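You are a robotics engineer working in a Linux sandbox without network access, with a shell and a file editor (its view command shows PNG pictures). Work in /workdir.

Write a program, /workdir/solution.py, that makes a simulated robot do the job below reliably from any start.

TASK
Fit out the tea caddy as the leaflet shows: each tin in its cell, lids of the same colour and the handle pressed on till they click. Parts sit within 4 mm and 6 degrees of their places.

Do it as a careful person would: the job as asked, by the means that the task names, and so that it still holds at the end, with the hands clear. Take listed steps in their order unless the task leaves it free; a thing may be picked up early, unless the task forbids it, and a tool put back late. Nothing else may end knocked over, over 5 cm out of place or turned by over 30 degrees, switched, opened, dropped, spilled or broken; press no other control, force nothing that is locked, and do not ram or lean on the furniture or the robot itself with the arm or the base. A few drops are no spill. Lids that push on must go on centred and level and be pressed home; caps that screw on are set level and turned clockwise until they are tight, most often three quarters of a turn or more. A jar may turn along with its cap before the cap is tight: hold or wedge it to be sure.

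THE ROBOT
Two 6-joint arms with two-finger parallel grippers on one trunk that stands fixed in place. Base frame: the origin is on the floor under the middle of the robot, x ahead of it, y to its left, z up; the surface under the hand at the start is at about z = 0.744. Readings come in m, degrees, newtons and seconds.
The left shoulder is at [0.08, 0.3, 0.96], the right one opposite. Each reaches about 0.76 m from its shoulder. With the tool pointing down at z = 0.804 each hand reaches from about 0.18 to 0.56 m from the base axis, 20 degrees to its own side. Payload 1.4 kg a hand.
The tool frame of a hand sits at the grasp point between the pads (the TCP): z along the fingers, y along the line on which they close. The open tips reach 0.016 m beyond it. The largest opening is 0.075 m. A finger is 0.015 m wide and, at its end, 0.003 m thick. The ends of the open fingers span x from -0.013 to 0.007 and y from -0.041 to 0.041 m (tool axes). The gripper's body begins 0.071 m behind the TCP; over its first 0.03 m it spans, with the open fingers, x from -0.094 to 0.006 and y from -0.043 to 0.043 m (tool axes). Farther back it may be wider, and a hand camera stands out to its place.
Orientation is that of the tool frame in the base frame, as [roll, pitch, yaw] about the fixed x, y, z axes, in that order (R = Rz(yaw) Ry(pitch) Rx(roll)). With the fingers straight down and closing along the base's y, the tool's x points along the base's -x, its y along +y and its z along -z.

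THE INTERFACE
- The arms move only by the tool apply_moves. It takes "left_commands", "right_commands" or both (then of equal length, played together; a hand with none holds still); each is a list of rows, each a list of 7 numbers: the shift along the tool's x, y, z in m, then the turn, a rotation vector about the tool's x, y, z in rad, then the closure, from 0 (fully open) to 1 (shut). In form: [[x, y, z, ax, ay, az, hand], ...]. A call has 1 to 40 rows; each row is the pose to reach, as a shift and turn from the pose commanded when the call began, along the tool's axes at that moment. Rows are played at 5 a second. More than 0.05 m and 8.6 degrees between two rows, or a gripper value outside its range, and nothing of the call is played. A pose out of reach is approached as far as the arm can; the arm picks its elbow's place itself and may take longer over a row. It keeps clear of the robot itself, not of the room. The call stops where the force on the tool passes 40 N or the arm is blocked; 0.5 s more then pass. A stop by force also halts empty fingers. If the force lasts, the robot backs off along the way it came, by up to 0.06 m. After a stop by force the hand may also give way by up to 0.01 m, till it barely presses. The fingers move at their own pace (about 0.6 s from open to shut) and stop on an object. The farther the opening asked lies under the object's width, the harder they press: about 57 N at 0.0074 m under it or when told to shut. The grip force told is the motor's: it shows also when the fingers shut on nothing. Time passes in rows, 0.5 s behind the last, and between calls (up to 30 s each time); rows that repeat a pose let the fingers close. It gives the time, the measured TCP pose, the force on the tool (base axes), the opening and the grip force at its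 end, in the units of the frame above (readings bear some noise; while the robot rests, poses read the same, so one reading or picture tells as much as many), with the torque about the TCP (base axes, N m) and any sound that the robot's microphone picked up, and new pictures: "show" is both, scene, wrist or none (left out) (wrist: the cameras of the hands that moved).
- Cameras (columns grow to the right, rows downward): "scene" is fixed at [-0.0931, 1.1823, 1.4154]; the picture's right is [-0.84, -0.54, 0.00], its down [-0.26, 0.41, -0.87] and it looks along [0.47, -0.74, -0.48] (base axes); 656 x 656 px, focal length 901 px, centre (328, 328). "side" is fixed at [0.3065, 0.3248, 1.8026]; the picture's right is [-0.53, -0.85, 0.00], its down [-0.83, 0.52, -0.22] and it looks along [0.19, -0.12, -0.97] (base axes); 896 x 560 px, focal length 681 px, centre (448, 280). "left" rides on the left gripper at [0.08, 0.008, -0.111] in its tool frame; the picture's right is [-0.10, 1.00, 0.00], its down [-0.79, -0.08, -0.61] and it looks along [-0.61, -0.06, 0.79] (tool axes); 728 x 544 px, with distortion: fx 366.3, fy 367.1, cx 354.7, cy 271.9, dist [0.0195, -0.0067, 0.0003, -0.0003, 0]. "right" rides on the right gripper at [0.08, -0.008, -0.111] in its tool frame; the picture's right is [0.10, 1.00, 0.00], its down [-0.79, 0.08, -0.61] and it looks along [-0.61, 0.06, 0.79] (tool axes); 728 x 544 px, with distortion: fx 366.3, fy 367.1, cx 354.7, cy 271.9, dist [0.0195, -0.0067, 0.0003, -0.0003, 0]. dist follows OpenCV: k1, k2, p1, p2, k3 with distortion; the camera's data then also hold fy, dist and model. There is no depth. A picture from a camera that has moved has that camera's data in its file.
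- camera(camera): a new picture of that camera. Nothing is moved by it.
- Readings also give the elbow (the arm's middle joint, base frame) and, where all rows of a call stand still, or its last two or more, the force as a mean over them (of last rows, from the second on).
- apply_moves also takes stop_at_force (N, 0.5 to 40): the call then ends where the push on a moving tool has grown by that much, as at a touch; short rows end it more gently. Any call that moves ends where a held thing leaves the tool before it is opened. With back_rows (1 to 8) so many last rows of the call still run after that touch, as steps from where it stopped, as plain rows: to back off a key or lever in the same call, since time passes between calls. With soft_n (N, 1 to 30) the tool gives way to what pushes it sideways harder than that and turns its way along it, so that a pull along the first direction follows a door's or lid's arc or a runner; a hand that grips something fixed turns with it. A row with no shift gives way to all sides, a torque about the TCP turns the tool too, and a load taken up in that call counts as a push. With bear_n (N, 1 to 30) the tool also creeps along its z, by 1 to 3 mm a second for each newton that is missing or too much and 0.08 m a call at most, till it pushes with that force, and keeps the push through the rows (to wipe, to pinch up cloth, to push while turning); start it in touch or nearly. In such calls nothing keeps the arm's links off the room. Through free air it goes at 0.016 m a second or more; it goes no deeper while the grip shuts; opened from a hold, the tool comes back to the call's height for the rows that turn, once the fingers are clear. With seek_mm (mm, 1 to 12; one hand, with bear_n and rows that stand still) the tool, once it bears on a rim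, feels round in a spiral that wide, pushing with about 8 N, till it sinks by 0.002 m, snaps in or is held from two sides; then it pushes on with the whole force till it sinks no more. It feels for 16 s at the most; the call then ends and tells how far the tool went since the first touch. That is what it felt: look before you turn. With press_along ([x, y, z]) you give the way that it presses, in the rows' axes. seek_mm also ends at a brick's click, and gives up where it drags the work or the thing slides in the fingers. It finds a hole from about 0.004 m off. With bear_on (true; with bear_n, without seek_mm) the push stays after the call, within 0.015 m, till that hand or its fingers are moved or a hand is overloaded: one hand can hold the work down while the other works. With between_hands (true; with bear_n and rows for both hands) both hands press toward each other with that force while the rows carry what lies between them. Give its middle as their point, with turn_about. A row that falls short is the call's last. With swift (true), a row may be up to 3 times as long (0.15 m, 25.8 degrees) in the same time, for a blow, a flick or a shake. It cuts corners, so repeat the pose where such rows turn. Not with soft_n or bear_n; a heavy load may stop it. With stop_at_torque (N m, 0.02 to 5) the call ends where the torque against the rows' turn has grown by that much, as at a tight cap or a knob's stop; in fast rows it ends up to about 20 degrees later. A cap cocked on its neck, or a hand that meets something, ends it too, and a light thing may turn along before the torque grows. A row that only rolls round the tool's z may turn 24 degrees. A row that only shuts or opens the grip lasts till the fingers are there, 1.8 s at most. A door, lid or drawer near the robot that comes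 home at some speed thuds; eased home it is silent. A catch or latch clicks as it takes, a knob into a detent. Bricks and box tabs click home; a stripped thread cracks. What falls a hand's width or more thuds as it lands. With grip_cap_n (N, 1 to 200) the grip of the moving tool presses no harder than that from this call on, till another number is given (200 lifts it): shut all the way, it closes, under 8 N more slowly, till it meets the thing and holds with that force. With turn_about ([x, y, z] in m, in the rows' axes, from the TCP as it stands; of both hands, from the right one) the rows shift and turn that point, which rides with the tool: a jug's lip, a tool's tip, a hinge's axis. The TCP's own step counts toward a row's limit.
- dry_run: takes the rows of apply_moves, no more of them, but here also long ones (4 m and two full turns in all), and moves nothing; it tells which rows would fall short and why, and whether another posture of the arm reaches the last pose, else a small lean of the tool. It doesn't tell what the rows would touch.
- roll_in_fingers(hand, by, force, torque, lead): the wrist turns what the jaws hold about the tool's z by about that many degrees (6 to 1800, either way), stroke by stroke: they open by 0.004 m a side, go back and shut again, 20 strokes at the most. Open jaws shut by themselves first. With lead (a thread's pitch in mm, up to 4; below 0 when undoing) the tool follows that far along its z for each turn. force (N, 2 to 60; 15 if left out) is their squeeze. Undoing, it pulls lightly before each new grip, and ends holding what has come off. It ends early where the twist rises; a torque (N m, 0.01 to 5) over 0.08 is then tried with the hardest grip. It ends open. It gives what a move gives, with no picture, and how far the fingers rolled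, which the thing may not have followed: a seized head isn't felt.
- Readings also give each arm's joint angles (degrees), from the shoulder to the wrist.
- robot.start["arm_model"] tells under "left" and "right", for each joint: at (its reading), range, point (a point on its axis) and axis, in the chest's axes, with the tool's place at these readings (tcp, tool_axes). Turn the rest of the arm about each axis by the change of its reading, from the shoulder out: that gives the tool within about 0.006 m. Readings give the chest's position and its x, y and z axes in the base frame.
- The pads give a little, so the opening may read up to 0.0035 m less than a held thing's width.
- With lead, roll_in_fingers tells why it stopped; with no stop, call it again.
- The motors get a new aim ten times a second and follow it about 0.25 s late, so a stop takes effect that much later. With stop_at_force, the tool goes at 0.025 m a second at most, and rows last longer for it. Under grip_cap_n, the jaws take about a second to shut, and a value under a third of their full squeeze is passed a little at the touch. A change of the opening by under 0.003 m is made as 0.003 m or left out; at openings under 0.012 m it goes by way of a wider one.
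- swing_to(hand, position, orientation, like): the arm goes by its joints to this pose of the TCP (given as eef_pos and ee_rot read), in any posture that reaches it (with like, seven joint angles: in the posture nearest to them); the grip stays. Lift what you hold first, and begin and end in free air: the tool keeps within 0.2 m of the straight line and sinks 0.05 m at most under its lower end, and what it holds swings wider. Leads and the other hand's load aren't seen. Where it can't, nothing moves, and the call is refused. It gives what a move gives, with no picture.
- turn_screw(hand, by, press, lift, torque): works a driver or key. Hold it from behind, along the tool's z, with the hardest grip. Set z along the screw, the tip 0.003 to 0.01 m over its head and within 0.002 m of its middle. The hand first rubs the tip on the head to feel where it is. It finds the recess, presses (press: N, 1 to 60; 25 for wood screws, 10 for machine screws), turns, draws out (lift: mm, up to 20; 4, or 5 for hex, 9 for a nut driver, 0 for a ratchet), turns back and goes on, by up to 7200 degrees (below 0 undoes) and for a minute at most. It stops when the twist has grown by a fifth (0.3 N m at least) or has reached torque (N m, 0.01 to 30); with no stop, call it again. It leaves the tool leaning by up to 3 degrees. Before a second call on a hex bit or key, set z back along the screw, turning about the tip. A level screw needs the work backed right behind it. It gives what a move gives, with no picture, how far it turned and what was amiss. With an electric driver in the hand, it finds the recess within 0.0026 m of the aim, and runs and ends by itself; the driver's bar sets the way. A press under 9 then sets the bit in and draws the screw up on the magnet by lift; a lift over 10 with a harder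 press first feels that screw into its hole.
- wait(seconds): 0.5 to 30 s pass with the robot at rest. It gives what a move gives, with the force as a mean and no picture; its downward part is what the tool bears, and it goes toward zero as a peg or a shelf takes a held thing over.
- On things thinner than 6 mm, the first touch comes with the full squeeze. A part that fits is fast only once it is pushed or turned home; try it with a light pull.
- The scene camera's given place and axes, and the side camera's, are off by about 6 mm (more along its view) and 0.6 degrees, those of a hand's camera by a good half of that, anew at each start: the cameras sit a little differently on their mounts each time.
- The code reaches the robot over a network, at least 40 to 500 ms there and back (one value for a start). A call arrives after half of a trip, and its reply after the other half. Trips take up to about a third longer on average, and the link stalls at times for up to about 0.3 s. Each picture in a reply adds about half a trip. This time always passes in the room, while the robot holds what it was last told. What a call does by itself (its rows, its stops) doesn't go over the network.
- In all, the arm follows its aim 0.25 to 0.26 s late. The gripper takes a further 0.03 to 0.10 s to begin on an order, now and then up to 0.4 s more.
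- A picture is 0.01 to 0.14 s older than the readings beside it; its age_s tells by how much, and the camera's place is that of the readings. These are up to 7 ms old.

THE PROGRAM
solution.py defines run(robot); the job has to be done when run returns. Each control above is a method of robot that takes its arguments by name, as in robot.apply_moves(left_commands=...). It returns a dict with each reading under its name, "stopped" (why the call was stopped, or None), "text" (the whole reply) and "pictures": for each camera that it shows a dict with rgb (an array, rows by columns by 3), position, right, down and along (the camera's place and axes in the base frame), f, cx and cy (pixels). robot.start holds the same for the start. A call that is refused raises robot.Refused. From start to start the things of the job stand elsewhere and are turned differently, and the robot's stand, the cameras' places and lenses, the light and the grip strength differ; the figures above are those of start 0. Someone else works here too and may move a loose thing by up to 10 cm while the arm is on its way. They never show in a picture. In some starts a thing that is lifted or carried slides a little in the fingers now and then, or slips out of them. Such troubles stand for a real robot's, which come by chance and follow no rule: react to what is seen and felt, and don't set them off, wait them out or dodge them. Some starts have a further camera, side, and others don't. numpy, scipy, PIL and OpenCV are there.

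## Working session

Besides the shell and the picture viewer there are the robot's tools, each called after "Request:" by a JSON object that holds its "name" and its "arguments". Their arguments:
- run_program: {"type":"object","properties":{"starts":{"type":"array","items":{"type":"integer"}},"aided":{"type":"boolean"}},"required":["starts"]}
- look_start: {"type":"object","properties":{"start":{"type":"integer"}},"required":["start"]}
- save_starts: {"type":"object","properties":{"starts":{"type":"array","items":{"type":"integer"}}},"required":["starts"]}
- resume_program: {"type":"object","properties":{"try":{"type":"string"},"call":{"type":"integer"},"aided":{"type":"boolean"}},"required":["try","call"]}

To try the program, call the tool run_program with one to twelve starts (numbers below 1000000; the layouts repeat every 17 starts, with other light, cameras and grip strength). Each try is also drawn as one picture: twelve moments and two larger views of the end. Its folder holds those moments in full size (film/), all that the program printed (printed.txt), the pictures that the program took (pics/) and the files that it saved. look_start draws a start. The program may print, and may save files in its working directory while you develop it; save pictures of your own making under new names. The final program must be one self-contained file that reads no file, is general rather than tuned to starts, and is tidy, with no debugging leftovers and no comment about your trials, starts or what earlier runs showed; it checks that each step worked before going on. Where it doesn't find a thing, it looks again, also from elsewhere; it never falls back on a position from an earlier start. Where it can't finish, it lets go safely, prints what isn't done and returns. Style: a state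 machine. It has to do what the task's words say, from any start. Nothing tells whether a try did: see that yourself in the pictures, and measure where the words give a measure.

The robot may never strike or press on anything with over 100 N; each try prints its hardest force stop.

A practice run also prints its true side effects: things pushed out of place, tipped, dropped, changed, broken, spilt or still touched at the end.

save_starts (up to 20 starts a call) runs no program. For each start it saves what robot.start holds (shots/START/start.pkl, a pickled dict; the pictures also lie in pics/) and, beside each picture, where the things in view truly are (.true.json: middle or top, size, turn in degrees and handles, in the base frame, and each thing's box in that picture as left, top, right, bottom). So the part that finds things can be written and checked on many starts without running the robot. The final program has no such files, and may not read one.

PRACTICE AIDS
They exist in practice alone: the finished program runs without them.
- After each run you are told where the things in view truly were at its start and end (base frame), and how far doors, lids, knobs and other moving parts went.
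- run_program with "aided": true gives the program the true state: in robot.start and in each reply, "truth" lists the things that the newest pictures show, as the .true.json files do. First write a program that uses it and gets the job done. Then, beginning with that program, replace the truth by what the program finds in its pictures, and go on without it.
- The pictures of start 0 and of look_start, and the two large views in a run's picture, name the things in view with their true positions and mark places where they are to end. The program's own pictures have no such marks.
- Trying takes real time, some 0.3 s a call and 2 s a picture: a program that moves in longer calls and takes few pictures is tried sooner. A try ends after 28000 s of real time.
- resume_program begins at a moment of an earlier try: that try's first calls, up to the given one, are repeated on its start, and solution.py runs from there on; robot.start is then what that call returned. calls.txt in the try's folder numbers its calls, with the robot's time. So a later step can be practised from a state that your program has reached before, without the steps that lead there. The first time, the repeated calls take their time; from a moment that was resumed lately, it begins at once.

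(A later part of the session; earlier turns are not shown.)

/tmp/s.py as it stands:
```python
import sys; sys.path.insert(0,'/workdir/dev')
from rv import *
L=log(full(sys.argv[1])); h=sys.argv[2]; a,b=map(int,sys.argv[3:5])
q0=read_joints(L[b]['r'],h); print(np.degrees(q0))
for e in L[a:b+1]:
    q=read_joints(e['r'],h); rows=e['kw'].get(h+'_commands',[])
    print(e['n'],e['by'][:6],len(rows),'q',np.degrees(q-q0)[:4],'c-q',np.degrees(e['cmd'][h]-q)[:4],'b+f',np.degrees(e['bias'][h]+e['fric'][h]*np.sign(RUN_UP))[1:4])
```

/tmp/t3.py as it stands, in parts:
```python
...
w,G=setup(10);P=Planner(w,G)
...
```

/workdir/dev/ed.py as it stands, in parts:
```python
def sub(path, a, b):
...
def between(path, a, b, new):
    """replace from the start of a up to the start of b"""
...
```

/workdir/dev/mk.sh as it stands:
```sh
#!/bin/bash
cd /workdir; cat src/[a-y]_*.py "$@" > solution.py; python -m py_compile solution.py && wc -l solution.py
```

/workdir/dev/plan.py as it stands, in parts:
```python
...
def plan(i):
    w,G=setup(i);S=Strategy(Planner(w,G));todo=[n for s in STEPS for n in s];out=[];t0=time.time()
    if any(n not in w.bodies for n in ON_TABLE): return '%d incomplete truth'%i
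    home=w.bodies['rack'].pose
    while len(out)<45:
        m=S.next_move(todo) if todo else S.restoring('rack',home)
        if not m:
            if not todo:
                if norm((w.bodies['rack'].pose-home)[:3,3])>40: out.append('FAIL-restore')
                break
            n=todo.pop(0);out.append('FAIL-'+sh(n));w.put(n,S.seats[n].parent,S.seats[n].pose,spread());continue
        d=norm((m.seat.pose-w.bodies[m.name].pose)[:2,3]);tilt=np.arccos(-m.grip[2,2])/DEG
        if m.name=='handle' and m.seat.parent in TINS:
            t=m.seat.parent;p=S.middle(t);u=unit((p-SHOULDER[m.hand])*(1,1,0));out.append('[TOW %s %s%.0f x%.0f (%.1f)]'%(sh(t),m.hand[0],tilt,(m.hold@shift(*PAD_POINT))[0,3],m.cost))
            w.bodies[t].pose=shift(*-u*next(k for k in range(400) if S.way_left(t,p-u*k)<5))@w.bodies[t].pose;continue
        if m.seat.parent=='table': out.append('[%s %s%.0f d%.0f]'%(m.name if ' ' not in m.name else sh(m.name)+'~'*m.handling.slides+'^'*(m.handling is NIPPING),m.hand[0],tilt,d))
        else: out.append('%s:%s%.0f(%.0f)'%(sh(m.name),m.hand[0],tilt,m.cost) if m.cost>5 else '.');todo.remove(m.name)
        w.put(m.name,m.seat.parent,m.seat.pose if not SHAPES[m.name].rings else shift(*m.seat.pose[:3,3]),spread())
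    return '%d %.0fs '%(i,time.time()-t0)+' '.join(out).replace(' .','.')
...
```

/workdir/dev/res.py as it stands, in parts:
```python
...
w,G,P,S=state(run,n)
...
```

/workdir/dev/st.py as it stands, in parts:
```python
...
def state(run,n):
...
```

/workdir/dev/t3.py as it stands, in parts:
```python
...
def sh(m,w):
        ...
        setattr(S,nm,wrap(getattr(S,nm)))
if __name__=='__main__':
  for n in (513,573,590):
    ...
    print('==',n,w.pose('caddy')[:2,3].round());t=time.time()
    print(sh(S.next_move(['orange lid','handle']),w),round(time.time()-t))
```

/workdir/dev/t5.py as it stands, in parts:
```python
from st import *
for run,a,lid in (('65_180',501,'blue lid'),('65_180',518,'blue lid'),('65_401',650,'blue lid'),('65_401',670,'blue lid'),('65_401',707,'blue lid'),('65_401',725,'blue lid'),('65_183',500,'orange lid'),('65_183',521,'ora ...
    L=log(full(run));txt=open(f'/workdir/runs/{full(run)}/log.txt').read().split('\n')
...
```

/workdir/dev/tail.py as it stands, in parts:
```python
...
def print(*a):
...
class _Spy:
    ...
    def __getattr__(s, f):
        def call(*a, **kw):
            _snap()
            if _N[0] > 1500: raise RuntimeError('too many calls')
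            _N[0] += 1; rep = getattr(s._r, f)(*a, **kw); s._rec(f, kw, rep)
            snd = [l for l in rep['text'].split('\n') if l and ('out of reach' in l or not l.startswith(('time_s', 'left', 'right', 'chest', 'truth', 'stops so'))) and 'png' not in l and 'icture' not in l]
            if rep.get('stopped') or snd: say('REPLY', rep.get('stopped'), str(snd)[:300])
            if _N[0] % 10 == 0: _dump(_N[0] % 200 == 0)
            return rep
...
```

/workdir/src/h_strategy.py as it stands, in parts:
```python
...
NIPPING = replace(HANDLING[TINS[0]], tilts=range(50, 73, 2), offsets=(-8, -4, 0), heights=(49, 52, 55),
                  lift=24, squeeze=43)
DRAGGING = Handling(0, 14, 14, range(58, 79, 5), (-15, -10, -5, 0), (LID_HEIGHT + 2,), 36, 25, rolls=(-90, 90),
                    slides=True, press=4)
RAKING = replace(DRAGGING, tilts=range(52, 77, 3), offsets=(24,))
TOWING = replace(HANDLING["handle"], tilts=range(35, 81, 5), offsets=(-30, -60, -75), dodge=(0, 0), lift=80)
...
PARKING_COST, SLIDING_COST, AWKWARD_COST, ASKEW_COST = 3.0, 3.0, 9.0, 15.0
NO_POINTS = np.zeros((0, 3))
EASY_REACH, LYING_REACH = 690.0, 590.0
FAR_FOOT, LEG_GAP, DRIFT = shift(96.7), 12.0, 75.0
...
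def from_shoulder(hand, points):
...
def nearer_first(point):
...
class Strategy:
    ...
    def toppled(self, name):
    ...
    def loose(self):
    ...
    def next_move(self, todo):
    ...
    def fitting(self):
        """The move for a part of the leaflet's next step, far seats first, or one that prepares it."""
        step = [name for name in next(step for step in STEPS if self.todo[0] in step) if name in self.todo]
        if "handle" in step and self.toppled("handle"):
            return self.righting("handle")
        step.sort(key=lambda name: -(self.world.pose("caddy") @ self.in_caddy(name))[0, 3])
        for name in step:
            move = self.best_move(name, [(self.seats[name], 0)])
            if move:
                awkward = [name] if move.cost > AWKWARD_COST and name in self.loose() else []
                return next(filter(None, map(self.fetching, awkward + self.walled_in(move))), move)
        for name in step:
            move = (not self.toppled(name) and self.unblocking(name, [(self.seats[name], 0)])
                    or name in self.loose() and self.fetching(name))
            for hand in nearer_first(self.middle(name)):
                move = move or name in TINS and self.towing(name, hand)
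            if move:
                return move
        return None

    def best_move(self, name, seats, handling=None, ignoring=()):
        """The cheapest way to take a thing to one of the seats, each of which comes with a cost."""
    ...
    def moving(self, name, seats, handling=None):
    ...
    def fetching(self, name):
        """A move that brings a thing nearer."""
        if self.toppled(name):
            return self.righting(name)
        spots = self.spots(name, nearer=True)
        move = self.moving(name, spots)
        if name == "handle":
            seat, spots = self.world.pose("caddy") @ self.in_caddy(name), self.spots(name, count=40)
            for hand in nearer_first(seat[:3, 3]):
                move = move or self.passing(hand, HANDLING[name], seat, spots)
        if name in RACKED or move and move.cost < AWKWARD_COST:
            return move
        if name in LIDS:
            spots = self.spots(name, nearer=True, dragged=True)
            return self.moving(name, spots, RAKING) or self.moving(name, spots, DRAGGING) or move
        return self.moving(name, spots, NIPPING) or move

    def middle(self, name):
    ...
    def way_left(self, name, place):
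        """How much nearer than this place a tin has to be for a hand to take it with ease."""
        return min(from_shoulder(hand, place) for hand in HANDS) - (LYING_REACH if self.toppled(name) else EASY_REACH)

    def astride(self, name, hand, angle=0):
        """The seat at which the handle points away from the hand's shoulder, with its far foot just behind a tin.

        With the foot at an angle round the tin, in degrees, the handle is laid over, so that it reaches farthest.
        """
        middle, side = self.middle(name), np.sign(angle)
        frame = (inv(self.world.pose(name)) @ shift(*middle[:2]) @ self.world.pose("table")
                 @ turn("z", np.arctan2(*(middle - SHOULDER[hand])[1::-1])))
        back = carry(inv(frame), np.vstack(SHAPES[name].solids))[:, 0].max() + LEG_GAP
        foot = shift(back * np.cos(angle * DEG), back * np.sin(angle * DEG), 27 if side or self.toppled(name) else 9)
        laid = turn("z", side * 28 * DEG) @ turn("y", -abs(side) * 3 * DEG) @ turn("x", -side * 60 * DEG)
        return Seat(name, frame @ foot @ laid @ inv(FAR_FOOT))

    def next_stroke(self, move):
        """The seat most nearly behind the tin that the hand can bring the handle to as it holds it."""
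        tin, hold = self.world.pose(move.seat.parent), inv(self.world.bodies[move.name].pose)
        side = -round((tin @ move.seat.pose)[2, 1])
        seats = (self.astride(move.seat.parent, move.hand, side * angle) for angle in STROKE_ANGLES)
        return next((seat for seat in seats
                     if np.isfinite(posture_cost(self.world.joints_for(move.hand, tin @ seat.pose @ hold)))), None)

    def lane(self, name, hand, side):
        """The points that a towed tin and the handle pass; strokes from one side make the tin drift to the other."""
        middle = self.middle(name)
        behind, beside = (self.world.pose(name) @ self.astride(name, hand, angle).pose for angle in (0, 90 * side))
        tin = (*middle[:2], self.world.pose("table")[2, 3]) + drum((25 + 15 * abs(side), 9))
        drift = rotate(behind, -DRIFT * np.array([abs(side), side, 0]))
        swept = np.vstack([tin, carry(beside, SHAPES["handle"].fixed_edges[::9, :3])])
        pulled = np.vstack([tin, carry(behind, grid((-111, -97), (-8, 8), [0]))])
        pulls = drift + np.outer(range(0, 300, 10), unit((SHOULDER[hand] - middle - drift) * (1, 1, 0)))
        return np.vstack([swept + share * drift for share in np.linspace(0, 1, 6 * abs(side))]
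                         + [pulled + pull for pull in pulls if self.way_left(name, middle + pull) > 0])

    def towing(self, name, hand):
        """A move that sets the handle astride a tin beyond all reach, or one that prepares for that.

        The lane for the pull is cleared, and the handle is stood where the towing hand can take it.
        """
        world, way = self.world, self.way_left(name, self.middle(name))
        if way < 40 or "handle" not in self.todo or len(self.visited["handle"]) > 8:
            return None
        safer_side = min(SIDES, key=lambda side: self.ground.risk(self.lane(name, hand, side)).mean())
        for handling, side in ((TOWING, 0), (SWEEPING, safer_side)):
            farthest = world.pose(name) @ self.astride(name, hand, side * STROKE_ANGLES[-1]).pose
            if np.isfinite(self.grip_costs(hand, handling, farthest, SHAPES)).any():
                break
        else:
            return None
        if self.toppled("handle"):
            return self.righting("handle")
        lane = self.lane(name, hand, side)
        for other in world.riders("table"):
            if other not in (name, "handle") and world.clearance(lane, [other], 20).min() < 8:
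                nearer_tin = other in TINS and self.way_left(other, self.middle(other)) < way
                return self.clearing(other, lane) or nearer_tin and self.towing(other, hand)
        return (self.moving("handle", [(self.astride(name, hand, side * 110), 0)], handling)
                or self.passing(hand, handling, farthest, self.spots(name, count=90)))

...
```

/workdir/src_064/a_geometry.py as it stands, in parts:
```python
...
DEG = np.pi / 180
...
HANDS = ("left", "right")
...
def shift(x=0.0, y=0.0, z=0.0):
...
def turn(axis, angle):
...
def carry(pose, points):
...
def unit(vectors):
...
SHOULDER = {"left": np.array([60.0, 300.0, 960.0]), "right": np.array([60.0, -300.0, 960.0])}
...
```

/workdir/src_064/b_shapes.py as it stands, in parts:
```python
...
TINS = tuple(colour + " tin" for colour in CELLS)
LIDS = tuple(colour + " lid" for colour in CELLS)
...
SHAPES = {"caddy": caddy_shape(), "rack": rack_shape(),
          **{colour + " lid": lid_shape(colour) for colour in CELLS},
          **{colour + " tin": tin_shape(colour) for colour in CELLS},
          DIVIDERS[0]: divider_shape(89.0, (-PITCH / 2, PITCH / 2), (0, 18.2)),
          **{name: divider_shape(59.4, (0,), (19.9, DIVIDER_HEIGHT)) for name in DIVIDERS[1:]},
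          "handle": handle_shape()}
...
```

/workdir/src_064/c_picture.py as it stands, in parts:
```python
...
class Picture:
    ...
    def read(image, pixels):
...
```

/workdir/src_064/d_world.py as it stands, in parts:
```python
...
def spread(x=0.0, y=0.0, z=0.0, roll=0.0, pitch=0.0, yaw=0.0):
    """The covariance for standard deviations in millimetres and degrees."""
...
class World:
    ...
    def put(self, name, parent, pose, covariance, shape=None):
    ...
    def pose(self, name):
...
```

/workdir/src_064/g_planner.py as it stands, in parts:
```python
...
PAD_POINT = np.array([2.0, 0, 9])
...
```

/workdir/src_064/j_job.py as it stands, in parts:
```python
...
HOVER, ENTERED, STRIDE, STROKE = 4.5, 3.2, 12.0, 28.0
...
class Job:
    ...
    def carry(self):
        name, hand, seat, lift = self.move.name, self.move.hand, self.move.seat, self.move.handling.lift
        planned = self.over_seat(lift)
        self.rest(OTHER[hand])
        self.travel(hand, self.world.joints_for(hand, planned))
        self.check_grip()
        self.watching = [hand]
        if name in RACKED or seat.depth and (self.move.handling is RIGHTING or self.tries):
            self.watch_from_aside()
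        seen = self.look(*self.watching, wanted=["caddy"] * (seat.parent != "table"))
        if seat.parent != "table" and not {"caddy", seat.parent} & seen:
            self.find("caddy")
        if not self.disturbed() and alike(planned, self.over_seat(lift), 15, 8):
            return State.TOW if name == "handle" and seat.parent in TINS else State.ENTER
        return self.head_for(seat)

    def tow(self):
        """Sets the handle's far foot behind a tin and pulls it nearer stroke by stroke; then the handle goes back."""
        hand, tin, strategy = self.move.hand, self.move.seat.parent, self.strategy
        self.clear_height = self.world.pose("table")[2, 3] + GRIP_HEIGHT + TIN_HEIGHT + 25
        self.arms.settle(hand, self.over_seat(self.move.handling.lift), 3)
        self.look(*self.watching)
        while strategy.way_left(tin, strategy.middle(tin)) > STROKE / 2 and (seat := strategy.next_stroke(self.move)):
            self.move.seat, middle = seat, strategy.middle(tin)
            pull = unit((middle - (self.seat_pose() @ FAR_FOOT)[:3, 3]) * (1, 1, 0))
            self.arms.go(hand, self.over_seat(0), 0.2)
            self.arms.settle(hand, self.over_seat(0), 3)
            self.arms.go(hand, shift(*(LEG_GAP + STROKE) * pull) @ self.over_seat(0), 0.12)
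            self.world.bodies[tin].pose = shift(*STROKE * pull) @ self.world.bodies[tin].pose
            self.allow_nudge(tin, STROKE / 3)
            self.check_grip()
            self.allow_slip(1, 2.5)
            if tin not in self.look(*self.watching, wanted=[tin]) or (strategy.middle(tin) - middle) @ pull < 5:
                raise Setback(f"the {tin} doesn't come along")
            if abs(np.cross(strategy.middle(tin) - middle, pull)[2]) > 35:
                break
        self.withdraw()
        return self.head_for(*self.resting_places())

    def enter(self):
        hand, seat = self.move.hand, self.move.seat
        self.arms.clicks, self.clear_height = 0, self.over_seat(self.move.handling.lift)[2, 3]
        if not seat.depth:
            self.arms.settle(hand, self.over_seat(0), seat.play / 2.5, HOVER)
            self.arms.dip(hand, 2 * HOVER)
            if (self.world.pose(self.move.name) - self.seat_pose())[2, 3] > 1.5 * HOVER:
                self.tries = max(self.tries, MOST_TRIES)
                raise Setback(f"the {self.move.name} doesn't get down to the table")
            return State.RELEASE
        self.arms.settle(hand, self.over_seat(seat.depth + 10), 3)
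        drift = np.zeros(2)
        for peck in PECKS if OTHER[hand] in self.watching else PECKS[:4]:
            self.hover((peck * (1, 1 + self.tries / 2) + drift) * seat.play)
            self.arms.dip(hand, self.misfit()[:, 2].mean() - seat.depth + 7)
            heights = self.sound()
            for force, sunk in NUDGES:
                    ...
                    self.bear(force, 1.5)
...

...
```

View /workdir/v/a.png

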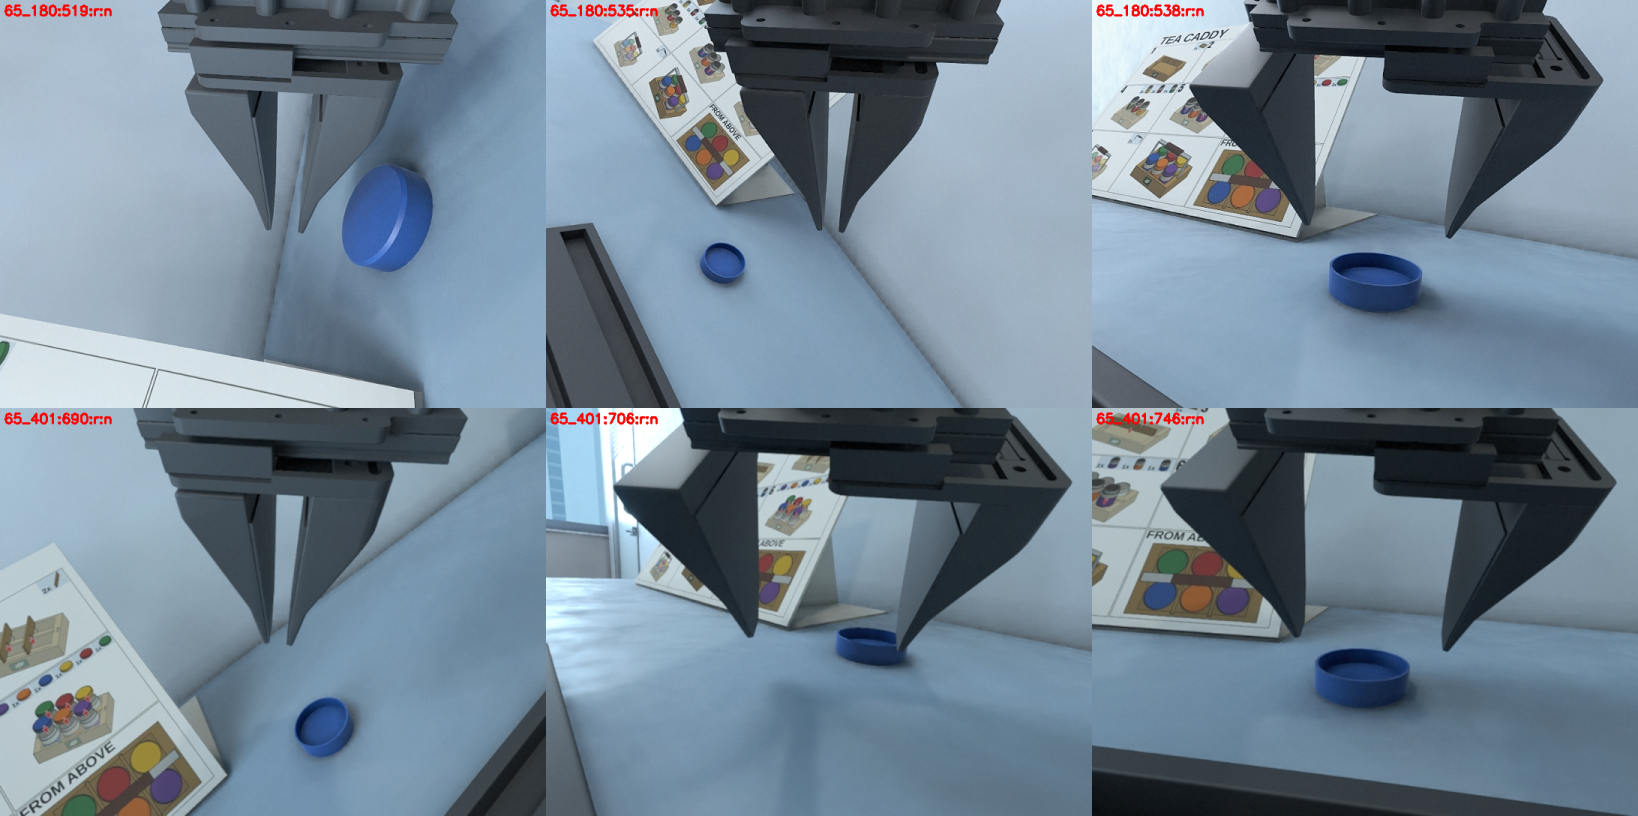

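```bash
cd /workdir; cp -r src src_065; cd dev; export OMP_NUM_THREADS=1; cat res.py; ls -t cont*.py | head -3; cat $(ls -t cont*.py | head -1); grep -n "RACK_TOP" ../src/b_shapes.py | head -1; python - <<'E'
from ed import *
sub(H,"RAKING = replace(DRAGGING, tilts=range(52, 77, 3), offsets=(24,))","RAKING = replace(DRAGGING, tilts=range(52, 62, 3), offsets=(24,))")
sub(H,"EASY_REACH, LYING_REACH = 690.0, 590.0","TIN_REACH, LID_REACH, LYING_REACH = 690.0, 615.0, 590.0")
sub(H,'''            for hand in nearer_first(self.middle(name)):
                move = move or name in TINS and self.towing(name, hand)
''','')
sub(H,'''                    or name in self.loose() and self.fetching(name))
''','''                    or name in self.loose() and self.fetching(name) or name in TINS and self.hauling(name))
''')
sub(H,'''            return self.moving(name, spots, RAKING) or self.moving(name, spots, DRAGGING) or move
        return self.moving(name, spots, NIPPING) or move
''','''            return self.moving(name, spots, RAKING) or self.hauling(name) or self.moving(name, spots, DRAGGING) or move
        return self.moving(name, spots, NIPPING) or move

    def hauling(self, name):
        return next(filter(None, (self.towing(name, hand) for hand in nearer_first(self.middle(name)))), None)
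''')
sub(H,'''        """How much nearer than this place a tin has to be for a hand to take it with ease."""
        return min(from_shoulder(hand, place) for hand in HANDS) - (LYING_REACH if self.toppled(name) else EASY_REACH)
''','''        """How much nearer than this place a tin or a lid has to be for a hand to take it with ease."""
        reach = LID_REACH if name in LIDS else LYING_REACH if self.toppled(name) else TIN_REACH
        return min(from_shoulder(hand, place) for hand in HANDS) - reach
''')
sub(H,'''with its far foot just behind a tin.

        With the foot at an angle round the tin, in degrees, the handle is laid over, so that it reaches farthest.
''','''with its far foot just behind a thing.

        With the foot at an angle round a tin, in degrees, the handle is laid over, so that it reaches farthest.
        For a lid it is tipped forward, so that its near foot passes over the rack.
''')
sub(H,'''        foot = shift(back * np.cos(angle * DEG), back * np.sin(angle * DEG), 27 if side or self.toppled(name) else 9)
        laid = turn("z", side * 28 * DEG) @ turn("y", -abs(side) * 3 * DEG) @ turn("x", -side * 60 * DEG)
''','''        height, tip = (3, 10) if name in LIDS else (27, -3) if side else (27 if self.toppled(name) else 9, 0)
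        foot = shift(back * np.cos(angle * DEG), back * np.sin(angle * DEG), height)
        laid = turn("z", side * 28 * DEG) @ turn("y", tip * DEG) @ turn("x", -side * 60 * DEG)
''')
sub(H,'''"""The seat most nearly behind the tin that the hand can bring the handle to as it holds it."""
        tin, hold =''','''"""The seat most nearly behind the towed thing that the hand can bring the handle to as it holds it."""
        towed, hold =''')
sub(H,"side = -round((tin @ move.seat.pose)[2, 1])","side = -round((towed @ move.seat.pose)[2, 1])")
sub(H,"move.hand, tin @ seat.pose @ hold)","move.hand, towed @ seat.pose @ hold)")
sub(H,'''"""The points that a towed tin and the handle pass; strokes from one side make the tin drift to the other."""''','''"""The points that a towed thing and the handle pass; strokes from one side make it drift to the other."""''')
sub(H,"        tin = (*middle[:2], self","        rim = (*middle[:2], self")
sub(H,"np.vstack([tin, carry(beside","np.vstack([rim, carry(beside")
sub(H,"np.vstack([tin, carry(behind","np.vstack([rim, carry(behind")
sub(H,"astride a tin beyond all reach","astride a tin or a lid beyond all reach")
sub(J,'name == "handle" and seat.parent in TINS else','name == "handle" and seat.parent in (*TINS, *LIDS) else')
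s=open('/workdir/'+J).read();i=s.index('    def tow(self)');j=s.index('    def enter(self)')
import re
body=s[i:j];doc,rest=body.split('"""\n',1)
doc=doc.replace("Sets the handle's far foot behind a tin and pulls it nearer stroke by stroke; then the handle goes back.","Sets the handle's far foot behind a thing and pulls it in stroke by stroke; then the handle goes back.")
rest=re.sub(r'\btin\b','name',rest)
open('/workdir/'+J,'w').write(s[:i]+doc+'"""\n'+rest+s[j:])
sub(J,'''        while strategy.way_left(name, strategy.middle(name)) > STROKE / 2 and (seat := strategy.next_stroke(self.move)):
''','''        while strategy.way_left(name, strategy.middle(name)) > STROKE / 2 and (seat := strategy.next_stroke(self.move)):
''')
E
awk 'length>120' ../src/*.py; ./mk.sh dev/tail.py
sed -i "s/m.seat.parent in TINS:/m.seat.parent in (*TINS,*LIDS):/" plan.py
cat > t6.py <<'E'
from t3 import *
def play(a,k=7):
    run,n,todo=a;w,G,P,S=state(run,n);S.arranged=True;out=['== %s %d'%(run,n)]
    for _ in range(k):
        if not todo: break
        t=time.time();m=S.next_move(todo)
        if not m: out.append('  none');break
        T=w.pose(m.name)@m.grip
        out.append('   %s tilt %.0f head %.0f x%.0f %s from %s %.0fs'%(sh(m,w),np.degrees(np.arccos(-T[2,2])),np.degrees(np.arctan2(T[1,2],T[0,2])),(m.hold@shift(*PAD_POINT))[0,3],'rake'*(m.handling is RAKING),w.pose(m.name)[:2,3].round(),time.time()-t))
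        if m.name=='handle' and m.seat.parent in LIDS:
            t=m.seat.parent;p=S.middle(t);u=unit((p-SHOULDER[m.hand])*(1,1,0))
            w.bodies[t].pose=shift(*-u*next(k for k in range(400) if S.way_left(t,p-u*k)<5))@w.bodies[t].pose;continue
        w.put(m.name,m.seat.parent,m.seat.pose if not SHAPES[m.name].rings else shift(*m.seat.pose[:3,3]),spread())
        if m.seat.parent!='table': todo.remove(m.name)
    return '\n'.join(out)
if __name__=='__main__':
    from multiprocessing import Pool
    with Pool(2) as p:
        for r in p.imap(play,[('65_180',477,['blue lid','handle']),('65_401',625,['blue lid','handle']),('65_183',478,['orange lid','handle']),('65_431',460,['blue lid','handle'])]): print(r)
E
python t6.py
```

```text
"""res.py run call script : build a solution that restores the job's state at a look call; the script defines test(job)"""
import sys; sys.path.insert(0,'/workdir/dev')
from st import *
import base64,zlib,os
run,n=sys.argv[1],int(sys.argv[2]); e=log(full(run))[n]; assert 'world' in e
w,G,P,S=state(run,n)
def plain(x):
    if isinstance(x,np.ndarray): return ('@',x.tolist())
    if isinstance(x,dict): return {k:plain(v) for k,v in x.items()}
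    if isinstance(x,(tuple,list)): return [plain(v) for v in x]
    return x
blob=base64.b64encode(zlib.compress(pickle.dumps(plain(dict(w=e['world'],reaches=G.reaches,heights=G.heights,bias=e['bias'],fric=e['fric'])))))
open('/tmp/res_tail.py','w').write('''
import base64 as _b64, zlib as _zl
def _un(x):
    if isinstance(x, tuple): return np.array(x[1])
    if isinstance(x, dict): return {k: _un(v) for k, v in x.items()}
    return [_un(v) for v in x] if isinstance(x, list) else x
def main(job):
    d = _un(_pk.loads(_zl.decompress(_b64.b64decode(%r)))); s = d['w']; w = job.world; sh = {n: b.shape for n, b in w.bodies.items()}
    w.bodies = {n: Body(p, T, SHAPES.get(n) or sh.get(n)) for n, (p, T) in s['bodies'].items()}
    w.spans, w.values, w.covariance, w.slack = s['spans'], s['values'], s['cov'], s['slack']
    job.lookout.sightings = {n: 2 * (n in w.bodies) for n in SHAPES}; job.ground.reaches, job.ground.heights = d['reaches'], d['heights']
    job.todo = [n for n in job.todo if w.bodies[n].parent in ('table', 'rack', *HANDS)]
    for h in HANDS: job.arms.set_opening(h, 0 if w.riders(h) else job.arms.opening(h)); job.arms.regain(h)
    job.look(*HANDS)
    test(job)
'''%blob+open(sys.argv[3]).read())
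os.system('dev/mk.sh dev/tail.py /tmp/res_tail.py')
cont_handle.py
cont.py
LEFT = 8
def test(job):
    w = job.world
    if w.bodies['green tin'].parent == 'caddy':
        job.front = min(SIDES, key=lambda f: norm((leaflet(f)['green tin'].pose - w.bodies['green tin'].pose)[:3, 3])); job.strategy.seats = leaflet(job.front)
    job.strategy.arranged = True; w.attach('handle', 'table'); job.lookout.sightings['handle'] = 0
    job.survey = lambda: State.CHOOSE
    job.moves = MOST_MOVES - LEFT
    job.run()
90:RACK_TOP, RACK_FLOOR = 17.8, 5.0
2625 solution.py
== 65_180 477
   ('handle', 'right', 'table', 2.2, [380.0, -200.0]) tilt 30 head 73 x0  from [ 604. -176.] 0s
   ('blue lid', 'right', 'table', 11.5, [720.0, -170.0]) tilt 61 head 0 x24 rake from [ 794. -160.] 0s
   ('blue lid', 'right', 'blue tin', 5.7, [432.0, 134.0]) tilt 39 head 10 x0  from [ 720. -170.] 0s
   ('handle', 'right', 'caddy', 0.8, [461.0, 74.0]) tilt 30 head 78 x0  from [ 380. -200.] 0s
== 65_401 625
   ('handle', 'right', 'table', 2.2, [380.0, -200.0]) tilt 30 head 73 x0  from [ 602. -177.] 0s
   ('blue lid', 'right', 'table', 11.5, [720.0, -140.0]) tilt 61 head -10 x24 rake from [ 791. -161.] 0s
   ('blue lid', 'right', 'blue tin', 7.4, [438.0, 132.0]) tilt 44 head 10 x0  from [ 720. -140.] 0s
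   ('handle', 'right', 'caddy', 0.9, [463.0, 72.0]) tilt 30 head 79 x0  from [ 380. -200.] 0s
== 65_183 478
   ('handle', 'right', 'table', 2.5, [360.0, -160.0]) tilt 3 head 11 x0  from [ 580. -244.] 4s
   ('handle', 'right', 'orange lid', 4.1, [740.0, -214.0]) tilt 65 head 90 x-30  from [ 360. -160.] 0s
   ('orange lid', 'right', 'orange tin', 3.7, [430.0, 23.0]) tilt 34 head 10 x0  from [ 675. -223.] 0s
   ('handle', 'right', 'caddy', 0.5, [462.0, 21.0]) tilt 25 head 90 x0  from [ 360. -160.] 0s
== 65_431 460
   ('blue lid', 'right', 'table', 18.2, [760.0, -240.0]) tilt 58 head -20 x23 rake from [ 783. -271.] 0s
   ('blue lid', 'right', 'table', 19.4, [740.0, -270.0]) tilt 52 head 10 x24 rake from [ 760. -240.] 0s
   ('rack', 'right', 'table', 2.8, [516.0, -297.0]) tilt 10 head 4 x0  from [ 536. -296.] 2s
   ('blue lid', 'right', 'blue tin', 7.3, [449.0, 42.0]) tilt 49 head -20 x0  from [ 740. -270.] 0s
   ('handle', 'right', 'caddy', 0.6, [450.0, -26.0]) tilt 15 head -75 x0  from [ 557. -295.] 0s
```

```bash
cd /workdir/dev; export OMP_NUM_THREADS=1; python - <<'E'
from ed import *
between(H,'''        if name in LIDS:
            spots = self.spots(name, nearer=True, dragged=True)''','''    def hauling''','''        if name in TINS:
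            return self.moving(name, spots, NIPPING) or move
        spots = self.spots(name, nearer=True, dragged=True)
        raked = self.best_move(name, spots, RAKING)
        if raked and raked.cost < AWKWARD_COST:
            return raked
        return self.hauling(name) or self.moving(name, spots, RAKING) or self.moving(name, spots, DRAGGING) or move

''')
E
awk 'length>120' ../src/*.py; ./mk.sh dev/tail.py; python t6.py; timeout 200 python plan.py 401 404 414 431 419 428 | cut -c1-250
```

```text
2628 solution.py
== 65_180 477
   ('handle', 'right', 'blue lid', 3.9, [737.0, -171.0]) tilt 65 head 78 x-30  from [ 604. -176.] 0s
   ('handle', 'right', 'table', 2.2, [380.0, -200.0]) tilt 30 head 73 x0  from [ 604. -176.] 0s
   ('blue lid', 'right', 'blue tin', 3.6, [432.0, 134.0]) tilt 29 head 10 x0  from [ 668. -184.] 0s
   ('handle', 'right', 'caddy', 0.8, [461.0, 74.0]) tilt 30 head 78 x0  from [ 380. -200.] 0s
== 65_401 625
   ('handle', 'right', 'blue lid', 3.9, [734.0, -172.0]) tilt 65 head 79 x-30  from [ 602. -177.] 0s
   ('handle', 'right', 'table', 2.2, [380.0, -200.0]) tilt 30 head 73 x0  from [ 602. -177.] 0s
   ('blue lid', 'right', 'blue tin', 3.6, [438.0, 132.0]) tilt 34 head 20 x0  from [ 668. -185.] 0s
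   ('handle', 'right', 'caddy', 0.9, [463.0, 72.0]) tilt 30 head 79 x0  from [ 380. -200.] 0s
== 65_183 478
   ('handle', 'right', 'table', 2.5, [360.0, -160.0]) tilt 3 head 11 x0  from [ 580. -244.] 4s
   ('handle', 'right', 'orange lid', 4.1, [740.0, -214.0]) tilt 65 head 90 x-30  from [ 360. -160.] 0s
   ('orange lid', 'right', 'orange tin', 3.7, [430.0, 23.0]) tilt 34 head 10 x0  from [ 675. -223.] 0s
   ('handle', 'right', 'caddy', 0.5, [462.0, 21.0]) tilt 25 head 90 x0  from [ 360. -160.] 0s
== 65_431 460
   ('handle', 'right', 'table', 2.0, [360.0, -250.0]) tilt 3 head 4 x0  from [ 577. -294.] 5s
   ('blue lid', 'right', 'table', 9.0, [710.0, -280.0]) tilt 61 head 10 x24 rake from [ 783. -271.] 0s
   ('blue lid', 'right', 'blue tin', 4.3, [449.0, 42.0]) tilt 39 head 0 x0  from [ 710. -280.] 0s
   ('handle', 'right', 'caddy', 0.3, [450.0, -26.0]) tilt 15 head 60 x0  from [ 360. -250.] 0s
401 17s [gL r1 d114] [pT l2 d141] [caddy l30 d122].............. [TOW bL r70 x-30 (4.4)] [handle r25 d452]..
404 29s [caddy l10 d57] [yL r1 d157] [rack r20 d150].............. [handle r3 d358] [TOW oL r65 x-30 (4.2)].. [rack r20 d150]
414 28s [gL l1 d216] [caddy r20 d102] [yL r1 d172] [rack r15 d90].............. [handle r9 d352] [TOW bL r60 x-30 (4.0)].. [rack r10 d90]
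431 27s [gL l1 d216] [caddy r20 d102] [yL r1 d172] [rack r15 d90].............. [handle r15 d352] [TOW bL r60 x-30 (4.1)].. [rack r10 d90]
419 22s [caddy r0 d40]........ [TOW oT r55 x-30 (3.9)].... pL:l49(8) FAIL-bL FAIL-oL.
428 13s [pL l1 d90] [caddy l30 d146] [rack r15 d30]................
```

```bash
cd /workdir/dev; export OMP_NUM_THREADS=1; python - <<'E'
from ed import *
sub(H,"tilts=range(52, 62, 3), offsets=(24,)","tilts=range(52, 56, 3), offsets=(24,)")
E
sed -i 's/_N\[0\] > 1500/_N[0] > 950/' tail.py; ./mk.sh dev/tail.py
```

```text
2628 solution.py
```

Request:
{"name": "run_program", "arguments": {"starts": [180,401,183,431]}}

```text
start 180: the program ran to its end; ended at 1753 s after 698 calls; force stops 0; side effects: none; picture: runs/066_start180/film.png
truly, at the start (base frame, m): tea caddy middle [0.589, 0.099, 0.763], turned -105.0 degrees; long divider middle [0.57, -0.166, 0.765], turned -101.0 degrees; short divider middle [0.491, -0.15, 0.765], turned -101.0 degrees; short divider middle [0.531, -0.158, 0.765], turned -101.0 degrees; green tea tin middle [0.493, 0.503, 0.777], turned 131.0 degrees; red tea tin middle [0.753, 0.211, 0.777], turned 7.0 degrees; yellow tea tin middle [0.544, 0.361, 0.777], turned 153.0 degrees; blue tea tin middle [0.716, 0.053, 0.777], turned 108.0 degrees; orange tea tin middle [0.681, 0.45, 0.777], turned 3.0 degrees; purple tea tin middle [0.472, 0.182, 0.777], turned 46.0 degrees; green tin lid middle [0.439, -0.003, 0.748], turned 5.0 degrees; red tin lid middle [0.368, 0.181, 0.748], turned 164.0 degrees; yellow tin lid middle [0.44, -0.313, 0.748], turned -146.0 degrees; blue tin lid middle [0.793, -0.158, 0.748], turned -36.0 degrees; orange tin lid middle [0.337, -0.13, 0.748],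 turned -81.0 degrees; purple tin lid middle [0.454, 0.364, 0.748], turned -61.0 degrees
truly, at the end (base frame, m): tea caddy middle [0.46, 0.073, 0.763], turned -93.0 degrees; long divider middle [0.459, 0.073, 0.766], turned -93.0 degrees; short divider middle [0.461, 0.102, 0.766], turned 177.0 degrees; short divider middle [0.458, 0.044, 0.766], turned 177.0 degrees; green tea tin middle [0.49, 0.133, 0.783], turned 89.0 degrees; red tea tin middle [0.488, 0.073, 0.783], turned -76.0 degrees; yellow tea tin middle [0.483, 0.013, 0.783], turned 96.0 degrees; blue tea tin middle [0.431, 0.132, 0.783], turned 145.0 degrees; orange tea tin middle [0.428, 0.076, 0.783], turned 27.0 degrees; purple tea tin middle [0.425, 0.019, 0.783], turned 110.0 degrees; green tin lid middle [0.49, 0.133, 0.816], turned 167.0 degrees; red tin lid middle [0.488, 0.073, 0.816], turned 151.0 degrees; yellow tin lid middle [0.483, 0.013, 0.816], turned -89.0 degrees; blue tin lid middle [0.431, 0.132, 0.816], turned -15.0 degrees; orange tin lid middle [0.428, 0.076, 0.816], turned 116.0 degrees; purple tin lid middle [0.425, 0.019, 0.816], turned -133.0 degrees
The caddy is fitted out. | moves 22 setbacks 0

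start 401: the program ran to its end; ended at 1802 s after 718 calls; force stops 0; side effects: none; picture: runs/066_start401/film.png
truly, at the start (base frame, m): tea caddy middle [0.589, 0.099, 0.77], turned -105.0 degrees; long divider middle [0.57, -0.166, 0.772], turned -101.0 degrees; short divider middle [0.491, -0.15, 0.772], turned -101.0 degrees; short divider middle [0.531, -0.158, 0.772], turned -101.0 degrees; green tea tin middle [0.493, 0.503, 0.783], turned 131.0 degrees; red tea tin middle [0.753, 0.211, 0.783], turned 7.0 degrees; yellow tea tin middle [0.544, 0.361, 0.783], turned 153.0 degrees; blue tea tin middle [0.716, 0.053, 0.783], turned 108.0 degrees; orange tea tin middle [0.681, 0.45, 0.783], turned 3.0 degrees; purple tea tin middle [0.472, 0.183, 0.783], turned 46.0 degrees; green tin lid middle [0.439, -0.003, 0.755], turned 5.0 degrees; red tin lid middle [0.368, 0.181, 0.755], turned 164.0 degrees; yellow tin lid middle [0.44, -0.312, 0.755], turned -146.0 degrees; blue tin lid middle [0.793, -0.158, 0.755], turned -36.0 degrees; orange tin lid middle [0.337, -0.13, 0.755], turned -81.0 degrees; purple tin lid middle [0.454, 0.364, 0.755], turned -61.0 degrees
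truly, at the end (base frame, m): tea caddy middle [0.457, 0.072, 0.77], turned -93.0 degrees; long divider middle [0.457, 0.072, 0.773], turned -93.0 degrees; short divider middle [0.458, 0.101, 0.773], turned 178.0 degrees; short divider middle [0.456, 0.042, 0.773], turned 177.0 degrees; green tea tin middle [0.487, 0.131, 0.789], turned 84.0 degrees; red tea tin middle [0.485, 0.072, 0.789], turned -76.0 degrees; yellow tea tin middle [0.482, 0.01, 0.789], turned 106.0 degrees; blue tea tin middle [0.428, 0.13, 0.789], turned 142.0 degrees; orange tea tin middle [0.426, 0.072, 0.789], turned 22.0 degrees; purple tea tin middle [0.423, 0.016, 0.789], turned 112.0 degrees; green tin lid middle [0.487, 0.131, 0.823], turned 172.0 degrees; red tin lid middle [0.485, 0.072, 0.823], turned 162.0 degrees; yellow tin lid middle [0.482, 0.01, 0.823], turned 92.0 degrees; blue tin lid middle [0.428, 0.13, 0.823], turned -14.0 degrees; orange tin lid middle [0.426, 0.072, 0.823], turned 102.0 degrees; purple tin lid middle [0.423, 0.016, 0.823], turned -132.0 degrees
The caddy is fitted out. | moves 22 setbacks 0

start 183: the program ran to its end; ended at 1527 s after 653 calls; force stops 0; side effects: none; picture: runs/066_start183/film.png
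truly, at the start (base frame, m): tea caddy middle [0.518, 0.064, 0.761], turned -81.0 degrees; long divider middle [0.665, -0.228, 0.763], turned -80.0 degrees; short divider middle [0.586, -0.241, 0.763], turned -80.0 degrees; short divider middle [0.625, -0.235, 0.763], turned -80.0 degrees; green tea tin middle [0.342, 0.371, 0.774], turned 126.0 degrees; red tea tin middle [0.623, 0.452, 0.774], turned 149.0 degrees; yellow tea tin middle [0.555, 0.253, 0.774], turned -113.0 degrees; blue tea tin middle [0.423, 0.265, 0.774], turned -40.0 degrees; orange tea tin middle [0.541, 0.417, 0.774], turned 160.0 degrees; purple tea tin middle [0.673, 0.189, 0.774], turned 11.0 degrees; green tin lid middle [0.369, -0.033, 0.746], turned -88.0 degrees; red tin lid middle [0.379, 0.078, 0.746], turned 144.0 degrees; yellow tin lid middle [0.497, -0.255, 0.746], turned -70.0 degrees; blue tin lid middle [0.396, -0.111, 0.746], turned -172.0 degrees; orange tin lid middle [0.798, -0.206, 0.746], turned 178.0 degrees; purple tin lid middle [0.336, 0.227, 0.746], turned -127.0 degrees
truly, at the end (base frame, m): tea caddy middle [0.47, 0.022, 0.761], turned -93.0 degrees; long divider middle [0.469, 0.022, 0.764], turned 87.0 degrees; short divider middle [0.471, 0.052, 0.764], turned -3.0 degrees; short divider middle [0.468, -0.007, 0.764], turned -3.0 degrees; green tea tin middle [0.5, 0.081, 0.78], turned -166.0 degrees; red tea tin middle [0.498, 0.023, 0.78], turned 67.0 degrees; yellow tea tin middle [0.497, -0.036, 0.78], turned -166.0 degrees; blue tea tin middle [0.441, 0.082, 0.78], turned -23.0 degrees; orange tea tin middle [0.438, 0.024, 0.78], turned -84.0 degrees; purple tea tin middle [0.436, -0.034, 0.78], turned 60.0 degrees; green tin lid middle [0.5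, 0.081, 0.814], turned 129.0 degrees; red tin lid middle [0.498, 0.023, 0.814], turned 101.0 degrees; yellow tin lid middle [0.497, -0.036, 0.814], turned -89.0 degrees; blue tin lid middle [0.441, 0.082, 0.814], turned -121.0 degrees; orange tin lid middle [0.438, 0.024, 0.814], turned -152.0 degrees; purple tin lid middle [0.436, -0.034, 0.814], turned -148.0 degrees
The caddy is fitted out. | moves 24 setbacks 0

start 431: the program ran to its end; ended at 1369 s after 613 calls; force stops 0; side effects: none; picture: runs/066_start431/film.png
truly, at the start (base frame, m): tea caddy middle [0.553, -0.002, 0.767], turned -92.0 degrees; long divider middle [0.609, -0.289, 0.769], turned -86.0 degrees; short divider middle [0.529, -0.294, 0.769], turned -86.0 degrees; short divider middle [0.569, -0.292, 0.769], turned -86.0 degrees; green tea tin middle [0.386, 0.334, 0.781], turned 132.0 degrees; red tea tin middle [0.568, 0.179, 0.781], turned -149.0 degrees; yellow tea tin middle [0.476, 0.211, 0.781], turned -85.0 degrees; blue tea tin middle [0.562, 0.379, 0.781], turned -80.0 degrees; orange tea tin middle [0.673, 0.276, 0.781], turned 144.0 degrees; purple tea tin middle [0.66, 0.182, 0.781], turned 125.0 degrees; green tin lid middle [0.42, -0.052, 0.752], turned 148.0 degrees; red tin lid middle [0.383, 0.058, 0.752], turned -41.0 degrees; yellow tin lid middle [0.445, -0.207, 0.752], turned 73.0 degrees; blue tin lid middle [0.784, -0.267, 0.752], turned 31.0 degrees; orange tin lid middle [0.359, -0.256, 0.752], turned -91.0 degrees; purple tin lid middle [0.357, -0.165, 0.752], turned 63.0 degrees
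truly, at the end (base frame, m): tea caddy middle [0.45, -0.02, 0.767], turned -117.0 degrees; long divider middle [0.45, -0.02, 0.77], turned 63.0 degrees; short divider middle [0.463, 0.006, 0.77], turned -27.0 degrees; short divider middle [0.437, -0.046, 0.77], turned -27.0 degrees; green tea tin middle [0.501, 0.02, 0.787], turned 85.0 degrees; red tea tin middle [0.474, -0.033, 0.787], turned 133.0 degrees; yellow tea tin middle [0.448, -0.085, 0.787], turned -153.0 degrees; blue tea tin middle [0.448, 0.045, 0.787], turned -128.0 degrees; orange tea tin middle [0.422, -0.007, 0.787], turned 167.0 degrees; purple tea tin middle [0.395, -0.06, 0.787], turned 158.0 degrees; green tin lid middle [0.501, 0.02, 0.82], turned 22.0 degrees; red tin lid middle [0.474, -0.033, 0.82], turned 102.0 degrees; yellow tin lid middle [0.448, -0.085, 0.82], turned -53.0 degrees; blue tin lid middle [0.448, 0.045, 0.82], turned 40.0 degrees; orange tin lid middle [0.422, -0.007, 0.82], turned 10.0 degrees; purple tin lid middle [0.395, -0.06, 0.82], turned -163.0 degrees
The caddy is fitted out. | moves 24 setbacks 0
```

```bash
cd /workdir; cp -r src src_066; dev/mk.sh; cp solution.py dev/solution_067.py; python - <<'E'
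import ast,re,collections
s=open('solution.py').read();t=ast.parse(s)
words=collections.Counter(re.findall(r'[A-Za-z_]\w*',s))
defs={n.name for n in ast.walk(t) if isinstance(n,(ast.FunctionDef,ast.ClassDef))}|{n.id for n in ast.walk(t) if isinstance(n,ast.Name) and isinstance(n.ctx,ast.Store)}|{a.asname or a.name for n in ast.walk(t) if isinstance(n,(ast.Import,ast.ImportFrom)) for a in n.names}
print('used once:',[d for d in defs if words[d]<2])
import builtins
args={a.arg for n in ast.walk(t) if isinstance(n,ast.arguments) for a in n.args+n.kwonlyargs+[x for x in (n.vararg,n.kwarg) if x]}|{n.name for n in ast.walk(t) if isinstance(n,ast.ExceptHandler)}
print('undefined:',{n.id for n in ast.walk(t) if isinstance(n,ast.Name)}-defs-args-set(dir(builtins)))
import symtable
top=symtable.symtable(s,'s','exec');G={x.get_name() for x in top.get_symbols() if x.is_assigned() or x.is_imported() or x.is_namespace()}|set(dir(builtins))
def walk(tb):
    for x in tb.get_symbols():
        if x.is_global() and x.get_name() not in G: print('free',tb.get_name(),x.get_name())
    for c in tb.get_children(): walk(c)
walk(top)
E
grep -n -i -E "open\(|pickle|truth|imwrite|imread|\btrial|start [0-9]|earlier run|debug|TODO:" solution.py; grep -n "print(" solution.py; awk 'length>120' solution.py; sed -n 1,28p solution.py
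```

```text
2553 solution.py
used once: []
undefined: set()
949:        trial = self.world.copy()
950:        self.place(trial, name, pose, spread(5, 5, yaw=10 if lean(pose) > 0.1 else 4 * (not SHAPES[name].rings)))
951:        match = trial.match(picture, name)
954:        trial.absorb(picture, name, match)
955:        if not -8 < carry(trial.bodies[name].pose, np.vstack(SHAPES[name].solids))[:, 2].min() < RACK_TOP + 8:
957:        riders = [trial.match(picture, part) for part in trial.riders(name) if match.score > 0.6]
959:        return min(score, match.score), trial.bodies[name].pose, match
1432:        trial, best, best_score = world.copy(), None, -np.inf
1434:            trial.stance.update({hand: (posture, 0), OTHER[hand]: (others[0], 0)})
1435:            score = merit + 1.5 * trial.in_sight(picture, points).mean()
1727:        trial = self.world.copy()
1728:        trial.put(move.name, move.seat.parent, move.seat.pose, spread())
1738:                and not within_reach(trial, name) and within_reach(self.world, name)]
1975:        for name in self.todo:
2293:        if not self.todo:
2053:                print(f"{state.name}: {trouble}")
2057:        print("Not done: " + ", ".join(left) if left else "The caddy is fitted out.")
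"""Fit out a tea caddy: three dividers, six tins, their lids and the handle, in the leaflet's order.

Lookout finds the things in the pictures by colour and fits their edges. World, a Kalman filter,
keeps their poses and learns the arms' and cameras' errors from the same fits. Strategy picks the
next move, Planner finds free postures and paths for it, and Arms drives the soft joints. Job, at
the end of the file, is the state machine that carries out and checks each move:

    SURVEY > CHOOSE > REACH > GRIP > LIFT > CARRY > ENTER > LOWER > PRESS > RELEASE > CHECK > CHOOSE ... > FINISH

SLIDE brings the caddy, the rack or a far lid nearer, TOW pulls a far tin nearer with the handle,
and SEARCH looks for what hasn't been seen. A setback leads to RECOVER, and from there to RETRY with
the part in hand, or to RETRIEVE without it.

Lengths are in millimetres, angles in radians unless named otherwise, poses are 4 x 4 matrices.
"""
from contextlib import suppress
from copy import deepcopy
from dataclasses import dataclass, replace
from enum import Enum
from functools import cached_property
from itertools import chain, islice, product

import cv2
import numpy as np
from numpy.linalg import inv, norm, solve
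from scipy.spatial import ConvexHull, KDTree
from scipy.spatial.transform import Rotation
```

```bash
cd /workdir/dev; python - <<'E'
from ed import *
sub(A,'''SLIDE brings the caddy, the rack or a far lid nearer, TOW pulls a far tin nearer with the handle,
and SEARCH looks for what hasn't been seen. A setback leads to RECOVER, and from there to RETRY with
the part in hand, or to RETRIEVE without it.''','''SLIDE brings the caddy, the rack or a lid within reach, TOW pulls a far tin or lid nearer with the
handle, and SEARCH looks for what hasn't been seen. A setback leads to RECOVER, and from there to
RETRY with the part in hand, or to RETRIEVE without it.''')
E
cd ..; dev/mk.sh; cp solution.py dev/solution_067.py; rm -rf src_066; cp -r src src_067; tail -4 solution.py
```

```text
2553 solution.py


def run(robot):
    Job(robot).run()
```

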